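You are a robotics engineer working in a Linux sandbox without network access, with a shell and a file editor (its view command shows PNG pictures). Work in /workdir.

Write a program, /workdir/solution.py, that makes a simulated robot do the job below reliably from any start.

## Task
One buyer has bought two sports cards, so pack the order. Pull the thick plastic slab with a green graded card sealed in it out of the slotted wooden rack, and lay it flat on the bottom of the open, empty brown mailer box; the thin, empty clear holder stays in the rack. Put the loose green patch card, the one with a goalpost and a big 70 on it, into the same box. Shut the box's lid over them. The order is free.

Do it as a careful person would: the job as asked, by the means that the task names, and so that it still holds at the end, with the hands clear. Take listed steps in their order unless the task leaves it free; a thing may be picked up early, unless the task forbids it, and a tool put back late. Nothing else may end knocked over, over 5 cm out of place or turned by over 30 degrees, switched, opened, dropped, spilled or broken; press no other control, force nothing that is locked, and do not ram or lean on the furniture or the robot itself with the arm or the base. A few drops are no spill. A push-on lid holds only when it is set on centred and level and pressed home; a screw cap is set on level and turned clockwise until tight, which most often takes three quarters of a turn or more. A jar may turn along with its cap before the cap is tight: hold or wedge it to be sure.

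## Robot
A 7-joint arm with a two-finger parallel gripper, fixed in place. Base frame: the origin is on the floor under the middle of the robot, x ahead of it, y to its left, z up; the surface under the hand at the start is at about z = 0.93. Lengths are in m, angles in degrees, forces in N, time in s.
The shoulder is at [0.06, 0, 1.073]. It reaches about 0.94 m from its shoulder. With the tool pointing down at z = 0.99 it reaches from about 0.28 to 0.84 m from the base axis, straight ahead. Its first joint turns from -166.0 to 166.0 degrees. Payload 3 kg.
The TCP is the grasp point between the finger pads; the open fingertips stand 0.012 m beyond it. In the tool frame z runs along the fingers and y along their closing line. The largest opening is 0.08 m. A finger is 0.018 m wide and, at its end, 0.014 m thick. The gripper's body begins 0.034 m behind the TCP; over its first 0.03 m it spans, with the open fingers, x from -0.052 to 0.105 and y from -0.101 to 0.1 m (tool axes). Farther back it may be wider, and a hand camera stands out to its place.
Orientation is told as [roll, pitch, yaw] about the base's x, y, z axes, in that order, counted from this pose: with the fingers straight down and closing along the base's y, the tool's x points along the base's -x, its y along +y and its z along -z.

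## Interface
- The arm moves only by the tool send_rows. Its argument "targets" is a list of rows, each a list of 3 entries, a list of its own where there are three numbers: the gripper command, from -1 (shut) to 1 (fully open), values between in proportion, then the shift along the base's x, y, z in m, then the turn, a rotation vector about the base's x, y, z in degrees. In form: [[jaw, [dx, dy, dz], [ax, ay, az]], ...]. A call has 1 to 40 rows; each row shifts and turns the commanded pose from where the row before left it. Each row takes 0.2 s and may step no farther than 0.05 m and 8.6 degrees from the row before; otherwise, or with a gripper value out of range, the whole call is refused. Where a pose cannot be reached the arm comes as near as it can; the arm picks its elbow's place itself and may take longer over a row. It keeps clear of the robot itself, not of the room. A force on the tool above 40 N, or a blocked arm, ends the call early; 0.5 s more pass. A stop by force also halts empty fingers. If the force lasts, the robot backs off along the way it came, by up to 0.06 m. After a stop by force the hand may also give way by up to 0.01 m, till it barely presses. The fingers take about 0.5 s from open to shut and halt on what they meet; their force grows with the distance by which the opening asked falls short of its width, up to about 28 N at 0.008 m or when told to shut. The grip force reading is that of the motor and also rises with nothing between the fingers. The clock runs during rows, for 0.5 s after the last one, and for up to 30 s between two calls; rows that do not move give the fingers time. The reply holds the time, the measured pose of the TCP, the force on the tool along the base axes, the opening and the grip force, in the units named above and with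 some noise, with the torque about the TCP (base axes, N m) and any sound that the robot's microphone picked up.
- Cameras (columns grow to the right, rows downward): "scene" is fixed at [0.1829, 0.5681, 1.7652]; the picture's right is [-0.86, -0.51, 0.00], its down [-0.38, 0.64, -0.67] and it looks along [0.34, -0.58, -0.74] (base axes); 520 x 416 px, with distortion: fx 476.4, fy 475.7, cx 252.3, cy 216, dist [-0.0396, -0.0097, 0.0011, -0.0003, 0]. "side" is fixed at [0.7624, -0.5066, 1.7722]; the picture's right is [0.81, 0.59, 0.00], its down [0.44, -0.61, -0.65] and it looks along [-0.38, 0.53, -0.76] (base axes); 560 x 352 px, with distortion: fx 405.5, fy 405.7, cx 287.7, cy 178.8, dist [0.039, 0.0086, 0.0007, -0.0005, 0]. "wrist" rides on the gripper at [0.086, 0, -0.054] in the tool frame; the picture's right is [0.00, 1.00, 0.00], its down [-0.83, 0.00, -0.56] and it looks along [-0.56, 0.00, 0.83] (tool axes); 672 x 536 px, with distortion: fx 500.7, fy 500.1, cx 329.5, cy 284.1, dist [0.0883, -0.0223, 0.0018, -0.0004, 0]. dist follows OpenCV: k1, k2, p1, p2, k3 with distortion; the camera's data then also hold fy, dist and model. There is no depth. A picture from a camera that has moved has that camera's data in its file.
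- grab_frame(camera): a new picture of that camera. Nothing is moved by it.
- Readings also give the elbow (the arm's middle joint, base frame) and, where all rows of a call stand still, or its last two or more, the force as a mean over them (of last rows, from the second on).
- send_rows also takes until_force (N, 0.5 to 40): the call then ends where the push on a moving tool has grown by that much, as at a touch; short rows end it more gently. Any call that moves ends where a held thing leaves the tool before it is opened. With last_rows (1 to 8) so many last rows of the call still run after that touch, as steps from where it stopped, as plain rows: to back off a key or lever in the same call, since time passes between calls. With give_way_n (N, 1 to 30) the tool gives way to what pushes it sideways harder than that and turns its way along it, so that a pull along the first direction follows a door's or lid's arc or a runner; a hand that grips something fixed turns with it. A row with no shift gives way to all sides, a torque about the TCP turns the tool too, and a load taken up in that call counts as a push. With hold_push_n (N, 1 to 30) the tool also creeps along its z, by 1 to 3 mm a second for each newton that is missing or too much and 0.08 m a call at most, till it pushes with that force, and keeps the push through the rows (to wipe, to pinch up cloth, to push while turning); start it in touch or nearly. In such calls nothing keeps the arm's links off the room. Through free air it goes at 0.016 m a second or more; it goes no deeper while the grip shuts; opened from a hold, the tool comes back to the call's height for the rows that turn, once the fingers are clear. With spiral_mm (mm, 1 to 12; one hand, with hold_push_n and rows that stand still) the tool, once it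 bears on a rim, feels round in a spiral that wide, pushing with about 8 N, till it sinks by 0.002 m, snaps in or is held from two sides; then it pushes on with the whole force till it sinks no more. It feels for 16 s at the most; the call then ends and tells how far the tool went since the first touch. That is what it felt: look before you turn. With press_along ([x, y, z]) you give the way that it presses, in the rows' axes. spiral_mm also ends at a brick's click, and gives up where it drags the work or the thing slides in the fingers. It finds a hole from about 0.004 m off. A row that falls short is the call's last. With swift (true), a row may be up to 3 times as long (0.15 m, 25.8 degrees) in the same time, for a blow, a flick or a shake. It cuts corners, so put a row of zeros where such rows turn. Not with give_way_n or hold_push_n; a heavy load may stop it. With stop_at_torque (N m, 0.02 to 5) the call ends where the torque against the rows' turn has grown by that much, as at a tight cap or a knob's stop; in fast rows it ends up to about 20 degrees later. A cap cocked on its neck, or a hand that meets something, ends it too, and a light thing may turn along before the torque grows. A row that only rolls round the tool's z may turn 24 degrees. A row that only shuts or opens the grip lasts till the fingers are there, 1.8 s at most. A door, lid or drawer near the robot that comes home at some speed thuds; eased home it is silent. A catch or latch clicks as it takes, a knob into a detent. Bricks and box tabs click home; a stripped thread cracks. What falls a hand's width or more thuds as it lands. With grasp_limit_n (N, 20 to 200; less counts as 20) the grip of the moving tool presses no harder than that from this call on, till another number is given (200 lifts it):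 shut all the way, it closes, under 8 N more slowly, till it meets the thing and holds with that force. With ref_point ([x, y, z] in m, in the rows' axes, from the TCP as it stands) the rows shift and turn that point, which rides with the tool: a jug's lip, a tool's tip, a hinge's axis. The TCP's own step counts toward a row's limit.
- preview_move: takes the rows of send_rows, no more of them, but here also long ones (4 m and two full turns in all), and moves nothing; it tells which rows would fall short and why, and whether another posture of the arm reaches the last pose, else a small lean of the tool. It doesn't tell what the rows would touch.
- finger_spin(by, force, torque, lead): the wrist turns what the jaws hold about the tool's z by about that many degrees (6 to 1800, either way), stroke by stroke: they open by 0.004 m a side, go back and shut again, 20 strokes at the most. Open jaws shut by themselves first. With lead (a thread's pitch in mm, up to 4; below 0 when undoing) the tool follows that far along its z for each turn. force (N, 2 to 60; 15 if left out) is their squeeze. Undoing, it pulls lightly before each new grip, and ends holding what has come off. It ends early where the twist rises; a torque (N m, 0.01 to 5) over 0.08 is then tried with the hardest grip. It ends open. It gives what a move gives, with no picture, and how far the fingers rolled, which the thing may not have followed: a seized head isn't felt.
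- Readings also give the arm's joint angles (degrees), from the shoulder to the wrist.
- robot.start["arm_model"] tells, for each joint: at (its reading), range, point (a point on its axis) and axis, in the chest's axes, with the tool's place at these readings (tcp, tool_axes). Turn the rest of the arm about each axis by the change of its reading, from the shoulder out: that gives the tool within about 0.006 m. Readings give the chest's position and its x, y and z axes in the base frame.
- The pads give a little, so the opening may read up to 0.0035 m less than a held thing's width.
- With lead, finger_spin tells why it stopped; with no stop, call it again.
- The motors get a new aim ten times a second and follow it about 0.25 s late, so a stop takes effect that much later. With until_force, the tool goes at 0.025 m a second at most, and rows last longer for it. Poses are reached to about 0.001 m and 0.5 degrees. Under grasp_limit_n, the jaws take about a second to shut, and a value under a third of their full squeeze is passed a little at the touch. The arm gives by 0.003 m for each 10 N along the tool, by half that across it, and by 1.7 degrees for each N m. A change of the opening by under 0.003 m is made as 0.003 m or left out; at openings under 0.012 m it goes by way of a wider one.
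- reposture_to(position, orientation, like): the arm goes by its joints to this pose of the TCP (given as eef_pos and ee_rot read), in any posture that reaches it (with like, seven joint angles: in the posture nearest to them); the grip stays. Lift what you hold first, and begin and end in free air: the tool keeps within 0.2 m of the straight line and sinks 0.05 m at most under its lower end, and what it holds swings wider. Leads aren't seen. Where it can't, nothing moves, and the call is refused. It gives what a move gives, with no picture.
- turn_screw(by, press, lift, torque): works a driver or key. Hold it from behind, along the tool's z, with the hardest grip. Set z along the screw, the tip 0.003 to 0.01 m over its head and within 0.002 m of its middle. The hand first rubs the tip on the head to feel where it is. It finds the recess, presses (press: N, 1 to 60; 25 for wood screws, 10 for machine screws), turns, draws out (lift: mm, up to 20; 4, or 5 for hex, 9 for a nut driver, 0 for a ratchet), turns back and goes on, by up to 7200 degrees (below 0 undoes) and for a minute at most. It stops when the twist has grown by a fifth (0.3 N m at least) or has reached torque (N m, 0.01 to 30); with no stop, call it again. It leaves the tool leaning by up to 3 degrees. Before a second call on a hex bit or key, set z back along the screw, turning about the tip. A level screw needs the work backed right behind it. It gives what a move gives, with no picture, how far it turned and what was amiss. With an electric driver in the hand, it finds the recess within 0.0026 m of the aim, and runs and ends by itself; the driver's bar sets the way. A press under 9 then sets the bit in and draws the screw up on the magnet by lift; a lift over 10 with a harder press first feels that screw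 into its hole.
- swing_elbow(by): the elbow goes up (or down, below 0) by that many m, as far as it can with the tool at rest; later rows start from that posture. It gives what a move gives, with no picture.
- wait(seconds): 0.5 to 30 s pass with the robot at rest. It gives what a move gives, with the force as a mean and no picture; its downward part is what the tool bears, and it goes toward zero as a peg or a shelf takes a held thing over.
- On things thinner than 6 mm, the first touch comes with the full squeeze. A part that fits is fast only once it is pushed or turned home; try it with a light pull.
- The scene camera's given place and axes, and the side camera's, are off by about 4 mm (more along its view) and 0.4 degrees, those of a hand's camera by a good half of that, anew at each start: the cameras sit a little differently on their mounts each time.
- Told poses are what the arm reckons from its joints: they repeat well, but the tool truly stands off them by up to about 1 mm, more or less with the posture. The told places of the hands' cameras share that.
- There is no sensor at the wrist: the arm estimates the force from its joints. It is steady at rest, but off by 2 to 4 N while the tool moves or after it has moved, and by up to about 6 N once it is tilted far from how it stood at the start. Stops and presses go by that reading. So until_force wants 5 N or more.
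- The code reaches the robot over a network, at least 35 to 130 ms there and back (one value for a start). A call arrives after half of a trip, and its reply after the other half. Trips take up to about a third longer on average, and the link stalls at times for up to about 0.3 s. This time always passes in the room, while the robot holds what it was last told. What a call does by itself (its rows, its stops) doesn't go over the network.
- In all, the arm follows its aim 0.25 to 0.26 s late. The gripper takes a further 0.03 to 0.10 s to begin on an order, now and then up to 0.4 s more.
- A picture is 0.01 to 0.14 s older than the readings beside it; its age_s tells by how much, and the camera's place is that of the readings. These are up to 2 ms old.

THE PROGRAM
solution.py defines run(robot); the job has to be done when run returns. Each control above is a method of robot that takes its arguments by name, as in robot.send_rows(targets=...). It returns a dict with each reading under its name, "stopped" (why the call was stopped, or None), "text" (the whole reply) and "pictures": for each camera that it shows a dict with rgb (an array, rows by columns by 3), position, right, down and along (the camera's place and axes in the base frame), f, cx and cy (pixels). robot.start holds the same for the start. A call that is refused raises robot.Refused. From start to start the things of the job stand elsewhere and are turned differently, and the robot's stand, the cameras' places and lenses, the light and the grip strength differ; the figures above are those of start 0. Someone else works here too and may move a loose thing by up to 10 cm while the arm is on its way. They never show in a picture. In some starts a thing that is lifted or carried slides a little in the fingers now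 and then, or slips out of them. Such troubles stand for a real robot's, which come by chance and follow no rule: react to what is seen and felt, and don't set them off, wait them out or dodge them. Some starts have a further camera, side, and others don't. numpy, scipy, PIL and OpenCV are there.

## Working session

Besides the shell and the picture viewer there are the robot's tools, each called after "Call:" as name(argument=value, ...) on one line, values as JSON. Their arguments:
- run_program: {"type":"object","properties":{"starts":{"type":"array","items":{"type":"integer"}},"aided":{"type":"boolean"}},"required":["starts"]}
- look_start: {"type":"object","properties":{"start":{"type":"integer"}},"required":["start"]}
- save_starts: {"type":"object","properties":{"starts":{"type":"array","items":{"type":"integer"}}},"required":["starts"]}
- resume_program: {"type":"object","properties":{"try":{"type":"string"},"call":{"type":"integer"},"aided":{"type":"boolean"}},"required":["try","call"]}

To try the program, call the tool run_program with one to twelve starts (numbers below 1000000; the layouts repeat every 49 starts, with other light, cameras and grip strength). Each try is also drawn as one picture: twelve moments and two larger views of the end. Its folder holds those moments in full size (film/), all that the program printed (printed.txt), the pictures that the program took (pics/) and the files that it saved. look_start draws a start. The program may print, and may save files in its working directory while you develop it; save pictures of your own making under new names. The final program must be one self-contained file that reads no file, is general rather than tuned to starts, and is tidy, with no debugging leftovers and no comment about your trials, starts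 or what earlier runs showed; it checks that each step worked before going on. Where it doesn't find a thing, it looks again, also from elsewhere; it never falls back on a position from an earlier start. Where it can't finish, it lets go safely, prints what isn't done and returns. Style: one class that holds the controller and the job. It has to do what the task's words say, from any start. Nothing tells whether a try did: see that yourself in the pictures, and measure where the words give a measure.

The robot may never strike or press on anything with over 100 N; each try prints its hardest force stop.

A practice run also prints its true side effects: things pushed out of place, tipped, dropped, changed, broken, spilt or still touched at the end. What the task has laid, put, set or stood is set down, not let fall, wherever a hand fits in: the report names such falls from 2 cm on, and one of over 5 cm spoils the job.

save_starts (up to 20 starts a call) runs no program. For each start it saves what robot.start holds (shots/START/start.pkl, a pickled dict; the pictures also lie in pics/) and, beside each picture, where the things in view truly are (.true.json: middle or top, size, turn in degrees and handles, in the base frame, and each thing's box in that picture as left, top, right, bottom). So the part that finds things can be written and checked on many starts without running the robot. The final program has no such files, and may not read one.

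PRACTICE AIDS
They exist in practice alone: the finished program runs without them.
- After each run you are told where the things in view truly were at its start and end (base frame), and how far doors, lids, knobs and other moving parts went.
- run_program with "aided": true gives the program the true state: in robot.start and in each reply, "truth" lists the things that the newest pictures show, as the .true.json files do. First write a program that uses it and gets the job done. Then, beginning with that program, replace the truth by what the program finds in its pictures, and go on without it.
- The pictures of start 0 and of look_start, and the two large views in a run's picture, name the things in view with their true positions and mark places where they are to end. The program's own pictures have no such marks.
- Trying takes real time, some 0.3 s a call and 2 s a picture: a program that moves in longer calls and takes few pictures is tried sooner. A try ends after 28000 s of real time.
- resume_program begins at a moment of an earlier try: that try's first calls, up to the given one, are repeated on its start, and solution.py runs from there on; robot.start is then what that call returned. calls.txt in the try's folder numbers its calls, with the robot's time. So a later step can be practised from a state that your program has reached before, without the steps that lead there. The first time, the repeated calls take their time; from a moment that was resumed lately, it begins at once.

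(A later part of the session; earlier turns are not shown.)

```bash
cd /workdir && sed -n 520,1010p solution.py
```

```text
            steps = profile[4:] - profile[:-4] + profile[3:-1] - profile[1:-3]
            strengths = steps.mean(axis=1) if rims[k] else norm(steps, axis=1) / 1.7
            offsets = np.linspace(-1.0, 1.0, len(strengths))
            peak = np.argmax(strengths * (1.0 - 0.4 * offsets ** 2))
            found.append((k, np.tanh(max(strengths[peak], 0.0) / 0.3),
                          middle + frame[1][:, 0] * offsets[peak] * reach - view.position))
    return found


def fit_box(views, place, lid, slack=1e-6, fewest=22):
    """Fits the box's edges to the views. Gives a score, the place, the lid's angle and the camera's offset.

    Slack is how far the camera may sit from where it is told to be. A full score needs the fewest pieces in view.
    """
    state = np.r_[place, lid, np.zeros(3)]
    for reach in (0.009, 0.005, 0.0025, 0.002):
        views_now = [remounted(view, state[4:]) for view in views]
        found = [(*edge, view.position, view.axes) for view, now in zip(views, views_now)
                 for edge in edges_seen(now, state[:3], state[3], reach)]
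        if len(found) < 6:
            return 0.0, place, lid, np.zeros(3)
        numbers, strengths, rays, positions, axes = (np.array(column) for column in zip(*found))

        def misfit(trial):
            middles, halves = box_edges(trial[3])[:2]
            normals = np.cross((halves @ turn(UP * trial[2]).T)[numbers], rays)
            gaps = ((to_base(trial, middles)[numbers] - positions - trial[4:] @ axes) * normals).sum(axis=1)
            return np.r_[strengths * gaps / norm(normals, axis=1) / 0.001,
                         (trial[3] - lid) / 5.0, trial[4:] / slack / (1.0, 1.0, 2.0)]

        fit = least_squares(misfit, state, loss="soft_l1", x_scale=[0.001, 0.001, 1.0, 1.0] + [slack] * 3, xtol=1e-5)
        state = fit.x
    score = (strengths / (1.0 + (fit.fun[:len(found)] / 1.5) ** 2)).sum() / max(len(found), fewest)
    return score, state[:3], state[3], state[4:]


def remounted(view, offset):
    return SimpleNamespace(**{**vars(view), "position": view.position + offset @ view.axes})


def spot_lid(view, box):
    """The angle at which a view from the side shows the lid standing open."""
    fits = []
    for angle in np.arange(80.0, 158.0, 1.5):
        rims = box_edges(angle)[3]
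        strengths = [strength for k, strength, _ in edges_seen(view, box, angle, 0.0015) if not rims[k]]
        fits.append((sum(strengths) / max(len(strengths), 7), angle))
    return best(fits)[1]


def outlines(image):
    """Three channels that do not depend on the light: the way in which an edge runs, in two, and red print."""
    slope = np.gradient(image[..., 1], axis=1) + 1j * np.gradient(image[..., 1], axis=0)
    edge, red = slope ** 2 / (abs(slope) ** 2 + 0.008 ** 2), image[..., 0] - image[..., 1]
    return np.dstack([edge.real, edge.imag, 1.5 * np.tanh((red - cv2.blur(red, (7, 7))) / 0.05)]).astype(np.float32)


def spot_shut_box(views, middle, known, step=0.003, size=240):
    """The score and the place of a shut mailer near that point, from all the views; known points hide parts of them."""
    total, count = 0.0, 0.3
    for view in views:
        image, seen = rectify(view, level((*middle[:2], 0.0), HINGE), (size, size), step)
        hidden = (at_height(view, known, HINGE) - middle)[:, :2] / step + size / 2
        columns, rows = hidden.astype(int).clip(0, size - 1).T
        seen[rows, columns] = False
        seen = cv2.erode(seen.astype(np.uint8), np.ones((7, 7)))[..., None]
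        total, count = total + outlines(image) * seen, count + seen
    mosaic, face, hits = (total / count).astype(np.float32), scaled(SHUT_LID, step), []
    half = (len(face) - 1) / 2.0
    for yaw in np.arange(0.0, 360.0, 3.0):
        spin = cv2.getRotationMatrix2D((half, half), -yaw, 1.0)
        pattern = outlines(cv2.warpAffine(face, spin, face.shape[:2], borderMode=cv2.BORDER_REPLICATE))
        _, score, _, peak = cv2.minMaxLoc(cv2.matchTemplate(mosaic, pattern, cv2.TM_CCORR) / (pattern ** 2).sum())
        hits.append((score, np.r_[middle[:2] + (np.add(peak, half) - (size - 1) / 2.0) * step, yaw]))
    return best(hits)


class Packer:
    """Drives the arm, finds the things and does the job."""

    def __init__(self, robot):
        self.robot = robot
        self.model = {key: np.array(value, float) for key, value in robot.start["arm_model"].items()}
        self.chest = np.array(robot.start["chest position"], float)
        self.opening = FULL_GAP
        self.load = None
        self.box = self.box_home = self.shut_box = self.rack = self.slab = None
        self.views, self.seen_at = deque(maxlen=12), []
        self.bumps = np.vstack([self.chest, MAST_HEAD])
        self.lid, self.swept = LID_OPEN, False
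        self.mount = np.zeros(3)
        self.read(robot.start)

    # ------------------------------------------------------------------ moving

    def read(self, reply):
        self.pose = (np.array(reply["eef_pos"], float),
                     Rotation.from_euler("xyz", reply["ee_rot"], degrees=True).as_matrix() @ TOOL_DOWN)
        self.joints = np.array(reply["joint angles"], float)
        self.gap = reply["finger_gap"]
        self.torque = np.array(reply["ft_torque"], float)
        self.stopped = reply["stopped"]

    def send(self, poses, step=0.04, **options):
        """Runs through the poses in rows; tells whether no stop cut that short."""
        jaw, rows, last = 2.0 * self.opening / FULL_GAP - 1.0, [], self.pose
        for goal in poses:
            for pose in between(last, goal, step):
                rows.append([jaw, (pose[0] - last[0]).tolist(), turn_between(last[1], pose[1]).tolist()])
                last = pose
        for first in range(0, len(rows), 40):
            self.read(self.robot.send_rows(targets=rows[first:first + 40], **options))
            if self.stopped:
                return False
        return True

    def is_at(self, pose, within):
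        return (norm(self.pose[0] - pose[0]) < within
                and norm(turn_between(self.pose[1], pose[1])) < 500.0 * within)

    def move(self, poses, step=0.04):
        """Runs through the poses and settles on the last; tells whether the tool got there."""
        if not self.send(poses, step):
            return False
        if not self.is_at(poses[-1], 0.002) and self.is_at(poses[-1], 0.03):
            self.send(poses[-1:], step)
        return self.is_at(poses[-1], 0.004)

    def feel(self, shift):
        """Creeps by that shift at the most; tells whether the tool touched something."""
        return not self.send([shifted(self.pose, shift)], step=0.002, until_force=6.0)

    def grip(self, opening, limit=200.0):
        self.opening = opening
        row = [2.0 * opening / FULL_GAP - 1.0, [0.0] * 3, [0.0] * 3]
        self.read(self.robot.send_rows(targets=[row] * 3, grasp_limit_n=limit))

    # ---------------------------------------------------------------- planning

    def forward(self, joints):
        """The tool's pose at these joint angles, and a point and the axis of each joint."""
        model, spin, offset, points, axes = self.model, np.eye(3), self.chest, [], []
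        for point, axis, angle in zip(model["point"], model["axis"], joints - model["at"]):
            points.append(spin @ point + offset)
            axes.append(spin @ axis)
            spin = spin @ turn(axis * angle)
            offset = points[-1] - spin @ point
        return (spin @ model["tcp"] + offset, spin @ model["tool_axes"].T), np.array(points), np.array(axes)

    def posture(self, pose, joints=None):
        """Joint angles that reach the pose with the elbow high and the arm not stretched, or None."""
        if joints is None:
            azimuth = bearing(pose[0] - self.chest)
            roll = wrap(azimuth - self.split(pose[1])[0] + 45.0) - 45.0
            joints = np.array([azimuth, 15.0, 5.0, 95.0, 0.0, 75.0, roll])
        low, high = self.model["range"].T + [[1.0], [-1.0]]
        low[2:4], high[2] = (-50.0, 38.0), 50.0
        joints = np.clip(joints, low, high)
        for _ in range(30):
            reached, points, axes = self.forward(joints)
            error = np.r_[pose[0] - reached[0], 0.3 * np.radians(turn_between(reached[1], pose[1]))]
            if norm(error) < 0.001:
                return joints
            slopes = np.vstack([np.cross(axes, reached[0] - points).T, 0.3 * axes.T, 0.008 * np.eye(7)])
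            wanted = np.r_[error, 0.0, 0.0, -0.004 * np.radians(joints[2]), np.zeros(4)]
            change = np.linalg.lstsq(slopes, wanted, rcond=None)[0]
            stuck = np.where(change > 0.0, joints >= high, joints <= low)
            if stuck.any():
                change = np.linalg.lstsq(slopes * ~stuck, np.r_[error, np.zeros(7)], rcond=None)[0]
            joints = np.clip(joints + np.degrees(change) * min(1.0, 0.5 / np.abs(change).max()), low, high)
        return None

    @staticmethod
    def split(axes):
        """The tool's axes as a yaw and the rotation vector that then leans the tool."""
        side = np.cross(-UP, axes[:, 2])
        lean = side * np.degrees(np.arccos(np.clip(-axes[2, 2], -1.0, 1.0))) / max(norm(side), 1e-9)
        return bearing(-(turn(-lean) @ axes)[:, 0]), lean

    def obstacles(self, without=(), above=DESK):
        """Points on all that is known to stand up from the desk, or from another height, and on shoulder and mast."""
        parts = {"bumps": self.bumps}
        if self.box is not None:
            lines = [((x, -BOX_Y, RIM), (x, BOX_Y, RIM)) for x in (-BOX_X, -INNER_X, INNER_X, BOX_X)]
            lines += [((-BOX_X, y, RIM), (BOX_X, y, RIM)) for y in (-BOX_Y, BOX_Y)]
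            walls = [sheet(start, end, start - 0.02 * UP) for start, end in np.array(lines)]
            parts["box"] = to_base(self.box, np.vstack(walls))
            left, right = (lid_point(self.lid, x, LID) for x in (-BOX_X, BOX_X))
            ends = lid_point(self.lid, -BOX_X, 0.0), lid_point(self.lid, -BOX_X, LID, FLAP)
            parts["lid"] = to_base(self.box, np.vstack([sheet(left, right, end) for end in ends]))
        if self.shut_box is not None:
            parts["shut box"] = to_base(self.shut_box, top(BOX_X + 0.003, BOX_Y + 0.003, HINGE))
        if self.rack is not None:
            parts["rack"] = to_base(self.rack, top(RACK_X, RACK_Y, RACK_TOP))
            corners = ((-SLAB_X, HOLDER_TOP), (SLAB_X, HOLDER_TOP), (-SLAB_X, RACK_TOP))
            parts["holder"] = to_base(self.rack, sheet(*((x, HOLDER_SLOT, z) for x, z in corners)))
        if self.slab is not None:
            parts["slab"] = sheet(*corners_of(SLAB, self.slab)[:3])
        points = np.vstack([points for name, points in parts.items() if name not in without])
        return points[points[:, 2] > above + 0.003]

    def clearance(self, poses, points, opening, load=None, lowest=RACK_TOP + 0.004, needed=0.0):
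        """The least room that arm, hand and load keep along the poses; -1 if it is too little or one is out of reach.

        The hand's body also has to stay above the low things of the desk, known or not.
        """
        half = opening / 2.0
        blocks = HAND_BLOCKS + [((-0.010, y, -0.012), (0.010, y + 0.015, TIP)) for y in (half, -half - 0.015)]
        blocks.append(((-0.011, -half - 0.026, -0.034), (0.011, half + 0.026, -0.012)))
        low, high = np.array(blocks + ([load.block] if load else [])).transpose(1, 0, 2)
        body = np.array([corner for block in HAND_BLOCKS for corner in itertools.product(*zip(*block))])
        room, joints = 1.0, None
        for position, axes in poses:
            own = ((points - position) @ axes)[:, None]
            beyond = np.maximum(low - own, own - high)
            room = min(room, (norm(beyond.clip(0.0), axis=2) + beyond.max(axis=2).clip(None, 0.0)).min())
            joints = self.posture((position, axes), joints)
            if room < needed or joints is None or (body @ axes[2]).min() + position[2] < lowest:
                return -1.0
            _, pivots, lines = self.forward(joints)
            room = min(room, cdist(points, pivots[5] + FOREARM @ lines[4:6]).min() - FOREARM_RADIUS)
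        return room

    def strain(self, pose):
        """A cost for postures in which the elbow has to swing aside."""
        joints = self.posture(pose)
        return 4.0 if joints is None else (joints[2] / 28.0) ** 2

    def raised(self, pose, height, slant):
        """The pose lifted to that height, or backed off to it along the tool, and drawn in until it is in reach."""
        inward = unit((self.chest - pose[0]) * [1.0, 1.0, 0.0])
        lift = max(0.0, height - pose[0][2]) * (pose[1][:, 2] / pose[1][2, 2] if slant else UP)
        for pull in np.arange(0.0, 0.25, 0.02):
            high = shifted(pose, lift + inward * pull)
            if self.posture(high) is not None:
                break
        return high

    def swing(self, start, end, change, bulge):
        """Poses on an arc round the robot that turn the hand the way its joints have to change."""
        (yaw, lean), (end_yaw, end_lean) = self.split(start[1]), self.split(end[1])
        likely = change[0] + change[2] - change[6]
        spin = likely + wrap(end_yaw - yaw - likely)
        a, b = (np.array([np.hypot(*p[:2]), bearing(p), p[2]]) for p in (start[0], end[0]))
        count = int(max(norm(end[0] - start[0]) / 0.03, np.hypot(spin, norm(end_lean - lean)) / 7.0)) + 1
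        poses = []
        for share in np.arange(1, count + 1) / count:
            radius, azimuth, height = a + (b - a) * share + (bulge * sin(180.0 * share), 0.0, 0.0)
            poses.append((np.array([radius * cos(azimuth), radius * sin(azimuth), height]),
                          turn(lean + (end_lean - lean) * share) @ turn(UP * (yaw + spin * share)) @ TOOL_DOWN))
        return poses

    def route(self, start, entry, bulges=(0.0,)):
        """The lowest way that ends with these poses and keeps well clear of all things, else the clearest, or None."""
        def room_on(poses, needed):
            poses = through(poses, 0.009 if self.load else 0.02)
            return self.clearance(poses, points, self.opening, self.load, needed=needed)

        points, joints = self.obstacles(), self.posture(entry[0])
        enough = min(room_on([pose, pose], -1.0) for pose in (start, entry[-1]))
        enough = min(0.007 if self.load else 0.03, enough - 0.2 * abs(enough) - 0.002)
        needed, ways = min(enough, 0.002), []
        if joints is None or room_on(entry, needed) < needed:
            return None
        heights = np.arange(DESK + (0.047 + self.load.block[1][2] if self.load else 0.055 + TIP), DESK + 0.43, 0.035)
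        for slant, height, bulge in itertools.product((False, True), heights, bulges):
            first, last = self.raised(start, height, slant), self.raised(entry[0], height, slant)
            way = [first, *self.swing(first, last, joints - self.joints, bulge)]
            ways.append((room_on([start, *way, entry[0]], needed), way + entry))
            if ways[-1][0] > enough:
                break
        room, way = best(ways)
        return way if room > needed else None

    def carrying(self, start, goal):
        """The way to a pose over the box on which the load is lowest, above all where it is over the box or its lid."""
        ways, (across, behind) = [], axes_of(self.box)
        for gates in GATES:
            if way := self.route(start, [shifted(goal, x * across + y * behind) for x, y in gates] + [goal], BULGES):
                x, y, z = to_own(self.box, [pose[0] for pose in way]).T
                over_box = (abs(x) < BOX_X + 0.04) & (-BOX_Y - 0.04 < y) & (y < BOX_Y + LID)
                ways.append((z.max() + (z - z[-1])[over_box].sum() + 0.001 * len(way), way))
                if z.max() < max(start[0][2] + 0.001, DESK + 0.06 + self.load.block[1][2]):
                    break
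        return cheapest(ways)

    def reposture(self, pose, joints):
        """Takes the arm by its joints to the pose, in about that posture; tells whether it got there."""
        orientation = Rotation.from_matrix(pose[1] @ TOOL_DOWN).as_euler("xyz", degrees=True)
        for _ in range(3):
            with contextlib.suppress(self.robot.Refused):
                self.read(self.robot.reposture_to(position=pose[0].tolist(), orientation=orientation.tolist(),
                                                  like=joints.tolist()))
            if self.is_at(pose, 0.02):
                return True
        return False

    def leave_mast(self):
        """Takes a forearm that is near the mast toward the front; one that is hooked behind it goes round it first."""
        front = 0.45 * flat(FREE_BEARING - 10.0) + self.pose[0] * UP, TOOL_DOWN
        if bearing(self.pose[0]) > FREE_BEARING and not self.reposture(front, self.posture(front)):
            for joints in ROUND_THE_MAST:
                self.reposture(self.forward(joints)[0], joints)
            need(self.reposture(front, self.posture(front)), "the arm is caught behind the mast")

    def mend_posture(self):
        """Brings back, high above everything, an elbow that has drifted off or has been stretched past straight."""
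        pose = self.raised(self.pose, HINGE + LID + 0.2, False)
        joints = self.posture(pose)
        if joints is not None and (self.joints[3] < STRAIGHT_ELBOW or self.joints[1] < BACKWARD_SHOULDER
                                   or abs(self.joints[2] - joints[2]) > ELBOW_DRIFT):
            self.send([pose])
            self.reposture(pose, joints)

    def travel(self, goal):
        self.mend_posture()
        way = self.route(self.pose, [goal])
        return way is not None and self.move(way, 0.045)

    def back_off(self, distance):
        self.move([self.raised(self.pose, self.pose[0][2] + distance, True)], 0.015)

    # -------------------------------------------------------- ways of the hand

    def laying(self, manner, foot):
        """The poses for laying down the slab, whose lower edge is at that point of the tool's frame.

        That edge is stood at a wall of the box. The jaws then open, and the upper edge rides down on the lower
        finger. Returned are the pose over the box, the pose with the slab on the floor and the poses of that ride.
        """
        (heading, first_lean, last_lean, last_slope, _), aside, hand = manner
        length, room = (SLAB_LENGTH, INNER_Y) if heading % 180.0 else (2.0 * SLAB_X, INNER_X)
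        line = self.box + (0.0, 0.0, heading)
        toward, wall = axes_of(line)[0], to_base(line, (-room, aside, FLOOR))
        axes = leaning(toward, first_lean, hand)
        standing, ride = (wall + 0.005 * toward + 0.0013 * UP - axes @ foot, axes), []
        for slope in np.linspace(90.0 - first_lean - bearing((length - 0.035, 0.037)), last_slope, 12):
            axes = leaning(toward, np.interp(slope, (last_slope, 35.0), (last_lean, first_lean)), hand)
            overlap = np.interp(slope, (last_slope, 45.0), (0.008, 0.019))
            ride.append(bearing_up(wall - foot[0] * axes[:, 0], toward, length, slope, axes, overlap))
        ride.append(shifted(ride[-1], 0.005 * toward))
        return shifted(standing, 0.025 * toward + 0.06 * UP), standing, ride

    def plan_laying(self, ways, hand, foot):
        """The cost and the best manner of laying a slab that is held this way round, or None."""
        points, plans = self.obstacles(without=("slab", "box")), []
        for way, aside in itertools.product(ways, (0.0, 0.007, -0.007)):
            over, standing, ride = self.laying((way, aside, hand), foot)
            cost = way[-1] + abs(aside) / 0.012
            if all(cost < plan[0] for plan in plans):
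                room = self.clearance([shifted(over, 0.05 * UP), over, standing] + ride[::2], points, FULL_GAP)
                if room > 0.0:
                    cost += self.strain(standing) + (way[0] != 90.0) * max(0.0, 0.012 - room) / 0.005
                    plans.append((cost, (way, aside, hand)))
        return min(plans) if plans else None

    def reaching(self, frame, half, side):
        """Ways to take a steep slab by the edge at that half of it: the cost, the opening and the hand's poses."""
        points, axes = self.obstacles(without=("slab", "holder", "rack")), tool_axes(-side * frame[1][:, 2], -half)
        for offset in (0.0, 0.016, -0.016) if half[2] > 0.7 * norm(half) else ():
            poses = [(frame[0] + half + axes @ (offset, 0.0, bite), axes)
                     for bite in (-0.054, -0.034, FIRST_BITE, FULL_BITE)]
            room = self.clearance(poses[:3], points, SLAB_GAP)
            if room > 0.0:
                yield max(0.0, 0.012 - room) / 0.012 + abs(offset), SLAB_GAP, poses[1:]

    def tipping(self, frame, half, side):
        """The same for a slab that slopes gently or lies on something: the lower finger tips it up till it is steep."""
        points, length, toward = self.obstacles(without=("slab",)), 2.0 * norm(half), flat(bearing(half))
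        slope, hand = bearing((half @ toward, half[2])), side * np.sign(frame[1][2, 2])
        foot = frame[0] - half - SLAB_THICK * (UP + (1.0 + sin(slope)) / 2.0 * toward)
        options = itertools.product((37.0, 30.0, 22.0), (0.028, 0.021, 0.014), (0.0, 0.014, -0.014, 0.027, -0.027))
        for lean, overlap, offset in options if slope > -3.0 and foot[2] + 2.0 * half[2] > DESK + 0.023 else ():
            opening = min(askew(overlap, 90.0 - lean - slope) + 0.009, FULL_GAP)
            last = max(slope, STEEP - bearing((length - overlap, (opening - SLAB_THICK) / 2.0)))
            poses = []
            for angle, tilt in np.linspace((slope, lean), (last, 90.0 - STEEP), 7):
                axes = leaning(toward, tilt, hand)
                poses.append(bearing_up(foot + offset * axes[:, 0], toward, length, angle, axes, overlap, opening))
            beside, deeper = shifted(poses[0], 0.008 * toward), shifted(poses[-1], (0.028 - overlap) * axes[:, 2])
            poses = [shifted(beside, -0.05 * beside[1][:, 2]), beside, *poses, deeper]
            room = self.clearance(poses[:3] + poses[3::2], points, opening, lowest=DESK + 0.012)
            if room > 0.002:
                cost = (37.0 - lean) / 10.0 + (0.028 - overlap + abs(offset) / 3.0 + max(0.0, 0.008 - room)) / 0.008
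                yield cost + 3.0 * (SLAB_LENGTH - length) / SLAB_LENGTH, opening, poses

    def plan_pinch(self, frame):
        """How to take the slab by an upper edge and lay it, face up if possible; None if there is no such way."""
        plans, ways = [], self.reaching if slope_of(frame) > 50.0 else self.tipping
        for rising, sign, side in itertools.product((0, 1), (1, -1), (1, -1)):
            half = sign * SLAB.half[rising] * frame[1][:, rising]
            for cost, opening, poses in sorted(ways(frame, half, side), key=lambda way: way[0])[:1]:
                foot = (frame[0] - half - poses[-1][0]) @ poses[-1][1] * (1.0, 0.0, 1.0)
                for face in (1, -1):
                    if laying := self.plan_laying((CROSSWISE, LENGTHWISE)[rising], side * face, foot):
                        pinch = SimpleNamespace(opening=opening, poses=poses[:-1], grasp=poses[-1], foot=foot,
                                                across=SLAB.half[1 - rising], manner=laying[1])
                        plans.append((cost + laying[0] + self.strain(pinch.grasp) + 3.0 * (face < 0), pinch))
        return cheapest(plans)

    def plan_pick(self, thing, place, ground):
        """The best grasp across the width of a thing that lies flat, or None where the hand has no room there."""
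        points, plans = self.obstacles(above=ground), []
        offsets = (0.0, 0.015, -0.015, 0.028, -0.028) if thing is CARD else (0.0,)
        pushes = (0.0,) if thing is CARD else (-0.008, SLAB_PUSH)
        for side, offset in itertools.product((1, -1), offsets):
            closing = side * axes_of(place)[0]
            grasp = to_base(place, (0.0, offset, ground + 0.001 + TIP)), tool_axes(closing, -UP)
            poses = [shifted(grasp, rise * UP - push * closing) for rise in (0.07, 0.045, 0.02, 0.0) for push in pushes]
            room = self.clearance(poses, points, FULL_GAP)
            if room > 0.004 and (thing is CARD or spaces(thing, place - SLAB_PUSH * closing, points).min() > 0.0):
                plans.append((abs(offset) / 0.02 + self.strain(grasp) + max(0.0, 0.025 - room) / 0.008, grasp))
        return cheapest(plans)

    def plan_placing(self, thing, grasp, place, ground):
        """The lowest pose in setting down a thing taken with that grasp from that place and ground, or None."""
        points, plans = self.obstacles(without=("box",)), []
        if thing is CARD:
            height, options = CARD.bed, ((0.0, 180.0, 90.0, 270.0), (0.0,), (0.0, 0.012, 0.024), (0.0, 6.0, 12.0))
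        else:
            height, options = RIM - STRIP, ((0.0, 180.0), (ASTRIDE, -ASTRIDE), (0.0,), (0.0, 4.0))
        for yaw, aside, forth, lean in itertools.product(*options):
            goal = (*to_base(self.box, (aside, -forth, 0.0))[:2], self.box[2] + yaw)
            edge = to_base(self.box, (0.0, -forth - thing.half[int(yaw % 180.0 == 0.0)], ground))
            tilt = turn(lean * axes_of(self.box)[0])
            pose = (edge + tilt @ (to_base(goal, to_own(place, grasp[0])) - edge) + (height - ground) * UP,
                    tilt @ turn(UP * (goal[2] - place[2])) @ grasp[1])
            cost = (yaw % 180.0) / 60.0 + forth / 0.02 + lean / 5.0
            if all(cost < plan[0] for plan in plans):
                poses = [shifted(pose, -back * pose[1][:, 2]) for back in np.arange(0.0, 0.15, 0.02)]
                room = self.clearance(poses, points, thing.release)
                if room > 0.0:
                    roll = abs(self.posture(pose)[6] - self.joints[6]) / 400.0
                    plans.append((cost + roll + self.strain(pose) + max(0.0, 0.02 - room) / 0.005, pose))
        return cheapest(plans)

    def plan_touch(self, strokes):
        """The poses over, at the start and at the end of one of the fingertips' strokes (the first best), or None."""
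        points, plans = self.obstacles(above=min(end[2] for _, end in strokes)), []
        leans = [np.zeros(3)] + [15.0 * flat(yaw) for yaw in range(0, 360, 45)]
        for lean, (rank, (start, end)), yaw in itertools.product(leans, enumerate(strokes), range(0, 360, 30)):
            axes = turn(lean) @ turn(UP * yaw) @ TOOL_DOWN
            cost = 1.5 * lean.any() + 0.1 * rank + norm(turn_between(self.pose[1], axes)) / 180.0
            if all(cost < plan[0] for plan in plans):
                rise = abs(axes[2, :2]) @ (FINGER_HALF_WIDTH, FINGER_THICK) * UP
                poses = [(tip + rise - TIP * axes[:, 2], axes) for tip in (start + 0.045 * UP, start, end)]
                room = self.clearance(poses + between(*poses[1:], 0.03)[:-1], points, 0.0, lowest=DESK + 0.012)
                if room > 0.003:
                    plans.append((cost + self.strain(poses[1]) + max(0.0, 0.02 - room) / 0.006, poses))
        return cheapest(plans)

    def plan_sweep(self, thing, frame):
        """The poses in which the fingertips skim a wall of the box and push in a thing that rests on it, or None."""
        corners, strokes = to_own(self.box, corners_of(thing, frame)), []
        fits = thing is CARD or abs(self.askew_by(frame)) < 40.0
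        for outward, wall in zip(np.array([(1, 0, 0), (-1, 0, 0), (0, -1, 0)]), (INNER_X, INNER_X, INNER_Y)):
            beyond = corners @ outward - wall
            aim = corners[beyond > beyond.max() - 0.01].mean(axis=0)
            if fits and self.is_over_box(frame[0], 0.01) and beyond.max() > -0.002 and aim[2] > RIM + 0.001:
                on_wall = np.r_[(aim + (wall - aim @ outward) * outward)[:2], RIM + 0.0015]
                ends = beyond.max() + 0.022, -0.035 * (thing is CARD)
                strokes.append(to_base(self.box, [on_wall + end * outward for end in ends]))
        return self.plan_touch(strokes) if strokes else None

    def askew_by(self, frame):
        """The least turn that lays a thing along the box."""
        return wrap(2.0 * (self.box[2] - place_of(frame)[2])) / 2.0

    def ways_out(self, thing, frame):
        """Shifts that slide a thing to where it can be taken without pushing it against anything.

        Those come first that are short, go downhill and stay between things that show that there is desk.
        """
        place, downhill = place_of(frame), frame[1][:, 2] * np.sign(frame[1][2, 2])
        walls = self.obstacles(without=("slab", "lid"), above=corners_of(thing, frame)[:, 2].min())
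        desk = np.vstack([self.obstacles(without=("slab", "lid", "bumps")), *self.seen_at])
        desk = cv2.convexHull(desk[:, :2].astype(np.float32))

        def cost(shift):
            outside = max(0.0, -cv2.pointPolygonTest(desk, (place + shift)[:2].tolist(), True))
            return norm(shift) + 3.0 * outside - 0.15 * unit(shift) @ downhill

        def frees(shift):
            rooms = [spaces(thing, place + share * shift, walls).min() for share in np.linspace(0.0, 1.0, 10)]
            return min(rooms) > min(rooms[0], 0.005) - 0.002 and self.plan_pick(thing, place + shift, DESK) is not None

        shifts = [length * flat(yaw) for length in (0.015, 0.03, 0.05, 0.075, 0.1, 0.14, 0.2)
                  for yaw in range(0, 360, 20)]
        for shift in filter(frees, sorted(shifts, key=cost)):
            farther = shift + 0.015 * unit(shift)
            yield farther if frees(farther) else shift
```

```bash
cd /workdir && sed -n 1010,1511p solution.py
```

```text
            yield farther if frees(farther) else shift

    def plan_drag(self, thing, frame):
        """The poses that slide a thing into the box if it dips into it, else to where it can be taken, or None."""
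        middle, corners = frame[0], corners_of(thing, frame)
        lower = corners[np.argsort(corners[:, 2])[:2]].mean(axis=0)
        if slope_of(frame) > 6.0:
            rise = FINGER_HALF_WIDTH * np.tan(np.radians(min(slope_of(frame), 60.0))) * UP
            shares = (0.0, -0.25, 0.25) if thing is CARD else (0.65, 0.5)  # a wall of cardboard bears little
            spots = [middle + share * (lower - middle) + rise for share in shares]
        else:
            spots = [middle, *(middle + 0.6 * (corners - middle))]
        if self.is_over_box(middle + 0.5 * (lower - middle) * (slope_of(frame) > 6.0)):
            askew_by = self.askew_by(frame) * (thing is SLAB)
            home = to_base(self.box, (0.0, 0.0, middle[2])) + turn(UP * askew_by) @ (spots[0] - middle)
            shift = home - spots[0] if abs(askew_by) < 40.0 else 0.02 * flat(bearing(middle - lower))
            shifts = [shift, 0.6 * shift]
        else:
            shifts = list(itertools.islice(self.ways_out(thing, frame), 3))
        spots, height = np.roll(spots, -self.tries_at(middle), axis=0), max(lower[2], DESK + thing.thick)
        strokes = [(spot, np.r_[(spot + shift)[:2], height]) for shift in shifts for spot in spots]
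        return self.plan_touch(strokes) if strokes else None

    def pushing(self, angles, hook, sway, offset, side):
        """The poses in which the side of the shut fingers pushes the lid's far edge through the angles."""
        across, behind = axes_of(self.box)
        poses = []
        for angle in angles:
            lean = np.interp(angle, (90.0, 140.0), (max(hook, 0.0), hook))
            face = cos(lean) * behind + sin(lean) * UP
            pointing = cos(sway) * (sin(lean) * behind - cos(lean) * UP) + sin(sway) * across
            if angle > 90.0 - lean:
                position = to_base(self.box, lid_point(angle, offset, LID))
            else:
                position = to_base(self.box, lid_point(angle, offset, LID - TIP)) - TIP * pointing
            poses.append((position + FINGER_HALF_WIDTH * face, tool_axes(side * np.cross(pointing, face), pointing)))
        return [shifted(poses[0], 0.014 * behind + 0.04 * UP), shifted(poses[0], 0.014 * behind)] + poses

    def plan_push(self, last_angle):
        """The poses that push the lid from behind to that angle, or None."""
        points = self.obstacles(without=("lid",))
        angles = np.linspace(self.lid, last_angle, int((self.lid - last_angle) / 5.0) + 2)
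        hooks = (-20.0, -10.0, 0.0) if self.lid > 115.0 else (0.0, 12.0, 24.0)
        options = itertools.product(hooks, (0.0, 15.0, -15.0, 30.0, -30.0), (0.0, 0.03, -0.03), (1, -1))
        for option in sorted(options, key=lambda o: o[0] / 10.0 + abs(o[1]) / 12.0 + abs(o[2]) / 0.03):
            poses = self.pushing(angles, *option)
            if self.posture(poses[1]) is not None and self.clearance(poses, points, 0.0) > 0.012:
                return poses
        return None

    def pulling(self, sway, offset, side):
        """The poses in which the jaws come to the lid's flap, raise the lid by it and draw back."""
        across, poses = axes_of(self.box)[0], []
        for angle in np.linspace(self.lid, LID_UPRIGHT, 14):
            spots = ((0.0, 0.0), (LID - 0.001, 0.0), (LID - 0.001, FLAP - 0.008))
            hinge, edge, position = to_base(self.box, [lid_point(angle, offset, *spot) for spot in spots])
            pointing = cos(sway) * unit(edge - position) + sin(sway) * across
            poses.append((position, tool_axes(side * (edge - hinge), pointing)))
        first, last = poses[0], poses[-1]
        return [shifted(first, -0.04 * first[1][:, 2]), *poses, shifted(last, -0.05 * last[1][:, 2])]

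    def plan_pull(self):
        """The poses that raise a lid which is too far away to be pushed from behind, or None."""
        points = self.obstacles(without=("lid",))
        for option in itertools.product((0.0, 15.0, -15.0, 30.0, -30.0), (0.0, 0.025, -0.025), (1, -1)):
            poses = self.pulling(*option)
            if self.posture(poses[-1]) is not None and self.clearance(poses, points, SLAB_GAP) > 0.012:
                return poses
        return None

    # ----------------------------------------------------------------- finding

    def view(self):
        picture = self.robot.grab_frame(camera="wrist")["pictures"]["wrist"]
        self.views.append(remounted(view_of(picture, self.gap), self.mount))
        return self.views[-1]

    def look_at(self, target, distance, heading, tilt):
        """The view from about that distance and direction where the lid does not hide the target, or None."""
        points, lid = self.obstacles(), self.obstacles(without=("box", "shut box", "rack", "holder", "slab")) - target
        swerves = (0.0, 25.0, -25.0, 50.0, -50.0, 90.0, -90.0, 135.0, -135.0, 180.0)
        options = itertools.product(swerves, (0.0, 12.0, 24.0, 36.0))
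        for swerve, more in sorted(options, key=lambda option: abs(option[0]) / 2.0 + option[1]):
            axes = turn(UP * (heading + swerve)) @ turn((0.0, CAMERA_TILT - tilt - more, 0.0)) @ TOOL_DOWN
            sight = axes @ CAMERA_ALONG
            pose = target - axes @ CAMERA_AT - distance * sight, axes
            hidden = (lid @ sight < -0.03) & (norm(np.cross(lid, sight), axis=1) < 0.04) & (distance < 0.5)
            if (not hidden.any() and self.clearance([pose], points, self.opening, self.load, SLAB_TOP + 0.03) > 0.03
                    and self.strain(pose) < 0.7 and self.travel(pose)):
                return self.view()
        return None

    def scan(self, around):
        """Views of the whole desk from above, the front and either side; first those near a point, hand and box."""
        for radii, distance, swerve, tilt in (((0.61,), 0.59, 0.0, 19.0), ((0.67,), 0.54, 0.0, 40.0),
                                              ((0.45, 0.72), 0.45, 70.0, 30.0), ((0.45, 0.72), 0.45, -70.0, 30.0)):
            targets = [np.array([radius * cos(azimuth), radius * sin(azimuth), DESK])
                       for radius in radii for azimuth in range(-60, 91, 30)]
            while targets:
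                near = np.array([point[:2] for point in (around, self.pose[0], self.box) if point is not None])
                targets.sort(key=lambda target: norm(near - target[:2], axis=1).sum())
                view = self.look_at(targets[0], distance, bearing(targets[0]) + swerve, tilt)
                del targets[0]
                if view is not None:
                    yield view

    def views_round(self, around):
        """Views in which to seek a thing that was last at that point: close ones first, then the whole desk."""
        for swerve, tilt in ((0.0, 12.0), (-50.0, 45.0), (50.0, 45.0)):
            view = self.look_at(np.array([*around[:2], DESK + 0.02]), 0.37, bearing(around) + swerve, tilt)
            if view is not None:
                yield view
        yield from self.scan(around)

    def find_box(self, views):
        """Finds the open box and looks at it from two sides, which also shows how the camera sits on its mount."""
        for view in views:
            score, place, _, _ = best(fit_box([view], guess, self.lid, fewest=18) for guess in box_guesses(view))
            if score > 0.6:
                target = to_base(place, (0.0, 0.02, RIM))
                close = [self.look_at(target, 0.34, bearing(place) + swerve, 12.0) for swerve in (-80.0, 80.0)]
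                close = [view for view in close if view is not None]
                score, place, _, offset = best(fit_box(close, guess, self.lid, 0.002) for guess in variants(place))
                if score > 0.7:
                    self.box, self.mount = place, self.mount + offset
                    return
        raise RuntimeError("the open box is not to be seen")

    def check_box(self):
        """Looks into the box, follows it if it has been moved, and gives the view."""
        view = self.look_at(to_base(self.box, (0.0, -0.01, RIM)), 0.32, bearing(self.box), 12.0)
        need(view is not None, "the box cannot be looked into")
        score, place, _, _ = fit_box([view], self.box, self.lid, fewest=18)
        if score > 0.55:
            self.box = place
            return view
        self.find_box(self.views_round(self.box))
        return self.view()

    def check_lid(self):
        """Measures how far the lid stands open, and again after following the box, which may have moved with it."""
        target = to_base(self.box, (0.0, 0.10, HINGE + 0.06))
        heading = min(self.box[2], self.box[2] + 180.0, key=lambda heading: abs(wrap(heading - bearing(target))))
        self.lid = 125.0
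        view = self.look_at(target, 0.4, heading, 35.0) or self.look_at(target, 0.5, heading, 35.0)
        need(view is not None, "the lid cannot be looked at")
        self.lid = spot_lid(view, self.box)
        self.check_box()
        self.lid = spot_lid(view, self.box)

    def confirm(self, thing, view):
        """The thing's frame if the view shows it, or None. A far, slanted or doubtful sight calls for closer looks."""
        score, frame = spot(view, thing)
        misses, closer = 3 if score > 0.62 else 0, [(0.0, None)]
        for swerve, tilt in ((0.0, 12.0), (0.0, 24.0), (-40.0, 30.0), (40.0, 30.0)):
            if score > 0.5:
                middle, sight = frame[0], frame[0] - view.position
                facing = frame[1][:, 2] * -np.sign(frame[1][:, 2] @ sight)
                close = norm(sight) < 0.39 and unit(sight) @ view.axes[2] > 0.96
                if score > 0.65 and close and -unit(sight) @ facing > 0.35:
                    return frame
            elif (misses := misses - 1) < 0:
                break
            steep = facing[2] < 0.8
            view = self.look_at(middle, 0.31, bearing(-facing if steep else middle) + swerve, tilt + 18.0 * steep)
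            score, frame = spot(view, thing) if view is not None else (0.0, None)
            closer.append((score, frame))
        score, frame = best(closer)
        shelters = [place for place in (self.box, self.rack) if place is not None]  # they may shade or hide a part
        sheltered = thing is SLAB and score > 0.5 and any(norm((frame[0] - place)[:2]) < 0.08 for place in shelters)
        return frame if score > 0.65 or sheltered else None

    def find(self, thing, views):
        for view in views:
            if frame := self.confirm(thing, view):
                return frame
        raise RuntimeError(f"the {thing.name} is not to be seen")

    # ----------------------------------------------------------------- the job

    def take_up(self, grasp, corners, width):
        """Notes what the hand is about to hold: where it is taken, its width, and its corners in the tool's frame."""
        block = np.min(corners, axis=0) - 0.003, np.max(corners, axis=0) + 0.003
        self.slab, self.load = None, SimpleNamespace(origin=grasp, width=width, block=block)

    def holds(self):
        return self.load is not None and abs(self.gap - self.load.width) < 0.004

    def pull_and_lay(self, pinch):
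        """Lifts the slab by its upper edge and lays it in the box; gives up where it leaves the hand."""
        self.grip(pinch.opening)
        if not self.travel(pinch.poses[0]):
            return
        grasp, foot, pulled = pinch.grasp, pinch.foot, shifted(pinch.grasp, PULL * UP)
        self.take_up(grasp, [(foot[0] - pinch.across, 0.0, -FULL_BITE), foot + (pinch.across, 0.0, 0.017)], SLAB_THICK)
        way = self.carrying(pulled, self.laying(pinch.manner, foot)[0])
        if way is None or not self.move(pinch.poses[1:], 0.012):
            return
        self.grip(LOOSE_GAP)
        self.feel(grasp[0] - self.pose[0])
        foot = foot + (0.0, 0.0, (grasp[0] - self.pose[0]) @ grasp[1][:, 2])
        self.grip(0.0, 20.0)
        self.grip(0.0)
        if self.holds() and self.move([pulled], 0.012) and self.holds() and self.move(way, 0.045):
            self.lay(pinch.manner, foot)

    def follow_box(self):
        """Tells whether the box is seen under the hand, and follows it if it has been nudged."""
        view, nudges = self.view(), list(itertools.product(np.linspace(-0.03, 0.03, 5), repeat=2))
        score, place, _, _ = fit_box([view], self.box, self.lid, fewest=9)
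        for yaw in (0.0, 12.0, -12.0, 24.0, -24.0):
            moved = best(fit_box([view], self.box + (x, y, yaw), self.lid, fewest=14) for x, y in nudges)
            if moved[0] > score + 0.05:
                score, place, _, _ = moved
            if score > 0.55:
                break
        if score > 0.55 and norm(place[:2] - self.box[:2]) > 0.006:
            self.box = place
        return score > 0.55

    def regain_box(self, manner, foot):
        """Seeks the box from higher up and takes the slab over it anew; gives the manner of laying there, or None."""
        self.check_box()
        laying = self.plan_laying(CROSSWISE if manner[0] in CROSSWISE else LENGTHWISE, manner[2], foot)
        way = laying and self.carrying(self.pose, self.laying(laying[1], foot)[0])
        return laying[1] if way and self.holds() and self.move(way, 0.045) else None

    def lay(self, manner, foot):
        """Stands the slab that is held over the box on its floor, and lets it down flat."""
        if not (self.follow_box() or (manner := self.regain_box(manner, foot))):
            return
        over, standing, ride = self.laying(manner, foot)
        lower = shifted(standing, 0.8 * (over[0] - standing[0]))
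        if self.move([lower], 0.015) and self.feel(-0.068 * UP) and self.holds():
            # A slab that has slid in the fingers touches early; they then go down along it to their old place.
            pointing = standing[1][:, 2]
            early = (self.pose[0] - standing[0])[2] + 0.0015
            self.move([shifted(self.pose, 0.002 * UP), shifted(standing, pointing * early / pointing[2])], 0.006)
            self.load = None
            if early > 0.005:
                self.grip(LOOSE_GAP)
                self.send([standing], 0.006, until_force=8.0)
            self.grip(FULL_GAP)
            self.send(ride, 0.006)

    def lower_onto(self, goal, beyond):
        """Feels its way down to the goal or that far beyond; tells if it got there, else notes what a finger met."""
        self.feel(goal[0] - self.pose[0] - beyond * UP)
        if self.pose[0][2] < goal[0][2] + 0.007:
            return True
        before = self.torque
        self.send([shifted(self.pose, -0.002 * UP)])
        line = (*self.pose[0][:2], bearing(np.cross(UP, self.torque - before)))
        height = self.pose[0][2] - TIP
        corners = to_base(line, [(0.05, -0.04, height), (0.05, 0.04, height), (0.07, -0.04, height)])
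        self.bumps = np.vstack([self.bumps, sheet(*corners)])
        return False

    def straddle_card(self, grasp, place, ground):
        """Sets the open fingers down on either side of the card; gives its place, or None if it is not between them.

        Glare may hide it from so near, so a place at which it has been found once more is believed.
        """
        if not self.lower_onto(grasp, 0.009 if ground == DESK else 0.003):
            return None
        view, fits = self.view(), []
        for face, side in CARD.faces:
            expected = level(place + (0.0, 0.0, 180.0 * (side < 0.0)), ground + CARD_THICK)
            frame, _, shown, wanted = align(view, face, expected, LYING, (0.002, 0.001))
            fits.append((shown @ wanted, frame))
        score, frame = best(fits)
        if score > 0.38 and norm(frame[0][:2] - place[:2]) < 0.012:
            return place_of(frame)
        return place if self.tries_at(place) else None

    def straddle_slab(self, grasp, place, ground):
        """Gets the fingers down on either side of a flat slab, which is as wide as they open; gives its place, or None.

        One finger goes down first and pushes the slab along, till the other one slips down over the far edge.
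        """
        closing = grasp[1][:, 1]

        def tipped(angle, push, height):
            axes = tool_axes(closing, -cos(angle) * UP - sin(angle) * closing)
            inner = np.array([*grasp[0][:2], ground + height]) + (SLAB_X - push) * closing
            return inner - FULL_GAP / 2.0 * axes[:, 1] - TIP * axes[:, 2], axes

        self.move([tipped(5.0, -0.006, 0.04)])
        for _ in range(5):
            if self.gap < FULL_GAP - 0.0002:  # the slab needs the jaws right at their stop
                self.grip(0.0)
                self.grip(FULL_GAP, 20.0)
        if not self.lower_onto(tipped(5.0, -0.006, 0.0065), 0.004):
            return None
        self.send([tipped(5.0, 0.006, 0.0025), tipped(2.4, 0.01, 0.0025), tipped(0.0, SLAB_PUSH - 0.005, 0.002)], 0.001)
        self.send([tipped(0.0, SLAB_PUSH, 0.001)], 0.001)
        return place - SLAB_PUSH * closing if self.pose[0][2] < ground + TIP + 0.003 else None

    def pick_and_place(self, thing, grasp, place, ground):
        """Takes a flat thing by its edges and sets it down in the box; gives up where it is gone or leaves the hand."""
        self.grip(FULL_GAP)
        straddle = self.straddle_card if thing is CARD else self.straddle_slab
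        if not self.travel(shifted(grasp, 0.04 * UP)) or (place := straddle(grasp, place, ground)) is None:
            return
        grasp, across = self.pose, self.pose[1][:, 1] * (1.0, 1.0, 0.0)
        place = np.array([*(place - across * ((place - grasp[0]) @ across))[:2], bearing(across)])
        self.take_up(grasp, (corners_of(thing, level(place, ground)) - grasp[0]) @ grasp[1], 2.0 * thing.half[0])
        goal, walls = self.plan_placing(thing, grasp, place, ground), self.obstacles(without=("lid",), above=ground)
        # Lifted along a wall, a thing may catch on it and tip in the grip, so it is first drawn away.
        room = spaces(thing, place, walls)
        away = 0.012 * flat(bearing(place - walls[room.argmin()])) * (room.min() < 0.012)
        lifting = [shifted(grasp, away + rise * UP) for rise in (0.002, 0.03)]
        over = goal and self.raised(goal, RIM + TIP + 0.015 + 0.06 * sin(slope_of(goal)), True)
        if way := over and self.carrying(lifting[-1], over):
            self.grip(0.0, thing.squeeze)
            if self.holds() and self.move(lifting, 0.012) and self.move(way, 0.045):
                (self.set_down if thing is CARD else self.strip_off)(goal)

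    def set_down(self, goal):
        """Lowers the card till it touches, takes the fingertips off the slab and opens them."""
        self.send([shifted(goal, -0.006 * UP)], 0.004, until_force=6.0)
        self.send([shifted(self.pose, 0.001 * UP)])
        self.load = None
        self.grip(CARD.release)

    def strip_off(self, goal):
        """Sheds a slab that fills even the open jaws.

        They go down astride a side wall, which tips the slab out of them into the box, then sweep its upper edge in.
        """
        inward = (to_base(self.box, (0.0, 0.0, goal[0][2])) - goal[0]) * (1.0, 1.0, 0.0)
        at_rim = shifted(goal, -(STRIP + 0.002) * goal[1][:, 2])
        self.move([at_rim], 0.006)
        self.load = None
        self.grip(FULL_GAP)
        self.send([goal], 0.003, until_force=15.0)
        self.send([at_rim, shifted(at_rim, inward), shifted(goal, inward + 0.004 * UP)], 0.004)

    def drag(self, over, start, end):
        """Presses the fingertips lightly on a thing and slides it along."""
        self.grip(0.0)
        need(self.travel(over), "the hand has no way to what it has to slide")
        if self.feel(-0.06 * UP) and self.pose[0][2] < start[0][2] + 0.015:
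            stroke = [self.pose] * 5 + [shifted(self.pose, (end[0] - start[0]) * (1.0, 1.0, 0.0))]
            self.send(stroke, 0.0025, hold_push_n=7.0, press_along=[0.0, 0.0, -1.0])

    def sweep(self, over, start, end):
        """Pushes a thing by its edge, which does not take the light box along as a press on it may."""
        self.grip(0.0)
        need(self.travel(over), "the hand has no way to what it has to slide")
        if not self.feel(start[0] - self.pose[0]) and self.move([start]):
            self.send([end], 0.003)
        self.swept = True

    def raise_lid(self):
        """Stands the lid upright, where it stays by itself."""
        poses = self.plan_push(LID_UPRIGHT + 5.0)
        if poses is not None:
            self.grip(0.0)
            need(self.travel(poses[0]), "the hand cannot get to the lid")
            clear = shifted(poses[-1], 0.02 * axes_of(self.box)[1])
            self.send(poses[1:] + [self.raised(clear, clear[0][2] + 0.03, False)], 0.012)
        else:
            poses = self.plan_pull()
            need(poses is not None, "the lid is out of reach")
            self.grip(SLAB_GAP)
            need(self.travel(poses[0]), "the hand cannot get to the lid")
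            self.move(poses[1:2], 0.012)
            self.grip(0.0, 20.0)
            self.send(poses[2:-1], 0.004)
            self.grip(SLAB_GAP)
            self.move(poses[-1:], 0.015)
        self.check_lid()

    def tries_at(self, point):
        """How often the thing has been found at that point before."""
        return sum(norm((point - other)[:2]) < 0.006 for other in self.seen_at[:-1])

    def is_over_box(self, points, slack=0.0):
        return (abs(to_own(self.box, points)[..., :2]) < (INNER_X + slack, INNER_Y + slack)).all()

    def is_packed(self, thing, frame):
        """Whether the thing lies flat in the box: the slab on the floor, the card on it or on the slab.

        A flat card may seem to slope a little; it really does only where it can lean on a wall.
        """
        corners = corners_of(thing, frame)
        seeming = 20.0 if thing is CARD and self.is_over_box(corners, -0.005) else 6.0
        return (self.is_over_box(corners, 0.007) and frame[0][2] < thing.bed + thing.thick + 0.007
                and slope_of(frame) < seeming)

    def is_lid_in_way(self, thing, frame, ground):
        """Whether the thing lies on the wide open lid, or can be taken once that stands upright."""
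        x, y, z = to_own(self.box, frame[0])
        lid, self.lid = self.lid, LID_UPRIGHT + 7.0
        freed = slope_of(frame) < 6.0 and self.plan_pick(thing, place_of(frame), ground) is not None
        self.lid = lid
        return lid > 115.0 and (freed or abs(x) < BOX_X and 0.0 < y - BOX_Y < LID and z > HINGE)

    def fetch(self, thing, frame):
        """Takes the thing to the box, or else makes it easier to take. Tells where to look for it next."""
        self.seen_at.append(frame[0])
        score, place = spot_shut_box(self.views, frame[0], self.obstacles(without=("shut box", "bumps")))
        if score > 0.55:
            self.shut_box = place
        ground = min((DESK, RIM, RACK_TOP), key=lambda ground: abs(ground + thing.thick - frame[0][2]))
        self.slab = frame if thing is SLAB and slope_of(frame) > 50.0 else None
        stubborn = self.slab is None and self.tries_at(frame[0]) % 4 == 3
        just_swept, self.swept = self.swept, False
        if stubborn and (poses := self.plan_drag(thing, frame)):
            self.drag(*poses)
        elif thing is SLAB and (pinch := self.plan_pinch(frame)):
            self.pull_and_lay(pinch)
        elif slope_of(frame) < 6.0 and (grasp := self.plan_pick(thing, place_of(frame), ground)):
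            self.pick_and_place(thing, grasp, place_of(frame), ground)
        elif not just_swept and (poses := self.plan_sweep(thing, frame)):
            self.sweep(*poses)
        elif not self.is_lid_in_way(thing, frame, ground) and (poses := self.plan_drag(thing, frame)):
            self.drag(*poses)
        else:
            need(self.lid > 115.0, f"the {thing.name} lies where it cannot be taken")
            self.raise_lid()
            return frame[0]
        return self.pose[0]

    def pack(self, thing, frame):
        """Brings the thing into the box, and again from wherever it gets to, till it is seen to lie there."""
        for _ in range(30):
            if self.is_packed(thing, frame):
                return
            need(self.box_shift() < 0.09 or not self.is_over_box(frame[0]), f"the box gives way with the {thing.name}")
            around = self.fetch(thing, frame)
            self.let_go()
            if self.lid < 140.0:
                self.check_lid()
            near_box = norm(around[:2] - self.box[:2]) < 0.13
            frame = self.find(thing, itertools.chain([self.check_box()] if near_box else [], self.views_round(around)))
        need(self.is_packed(thing, frame), f"the {thing.name} does not get into the box")

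    def let_go(self):
        """Puts what the hand still holds back where it was taken, and draws the hand back."""
        if self.holds():
            self.travel(shifted(self.load.origin, 0.06 * UP))
            self.feel((self.load.origin[0][2] - self.pose[0][2] - 0.002) * UP)
            if self.holds():
                self.grip(min(self.gap + 0.01, FULL_GAP))
        self.load = None
        self.back_off(0.06)
        self.grip(FULL_GAP)

    def shut_lid(self):
        """Pushes the lid over till it falls shut, and presses on it to feel that it is home."""
        for _ in range(4):
            poses = self.plan_push(52.0)
            if poses is None:
                self.raise_lid()
                continue
            self.grip(0.0)
            need(self.travel(poses[0]), "the hand cannot get to the lid")
            self.send(poses[1:] + [self.raised(poses[-1], poses[-1][0][2] + 0.03, False)], 0.012)
            self.lid = 0.0
            poses = self.plan_touch([to_base(self.box, [(0.0, y, HINGE + 0.0015)] * 2) for y in (-0.05, -0.02)])
            need(poses is not None and self.travel(poses[0]), "the hand cannot get to the lid")
            home = self.feel(-0.052 * UP) and abs(self.pose[0][2] - poses[1][0][2]) < 0.006
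            self.back_off(0.2)
            if home:
                return
            self.check_lid()
        raise RuntimeError("the lid does not shut")

    def box_shift(self):
        return norm((self.box - self.box_home)[:2])

    def slide_box_back(self):
        """Slides the shut box back if the work has pushed it far."""
        stroke = [np.array([*place[:2], HINGE]) for place in (self.box, self.box_home)]
        if self.box_shift() > 0.03 and (poses := self.plan_touch([stroke])):
            self.drag(*poses)
            self.back_off(0.2)

    def work(self):
        steps = ["slab into the box", "patch card into the box", "lid shut"]
        try:
            box_views, slab_views, card_views = itertools.tee(self.scan(self.pose[0]), 3)
            self.leave_mast()
            self.find_box(box_views)
            self.box_home, slab = self.box, self.find(SLAB, slab_views)
            self.rack = np.array([*to_base(place_of(slab), (0.0, -SLAB_SLOT, 0.0))[:2], place_of(slab)[2]])
            self.pack(SLAB, slab)
            del steps[0]
            self.pack(CARD, self.find(CARD, card_views))
            del steps[0]
            self.shut_lid()
            steps[0] = "box slid back"
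            self.slide_box_back()
        except Exception as trouble:
            self.let_go()
            print(f"Stopped, as {trouble}. Not done: {', '.join(steps)}.")


def run(robot):
    Packer(robot).work()
```

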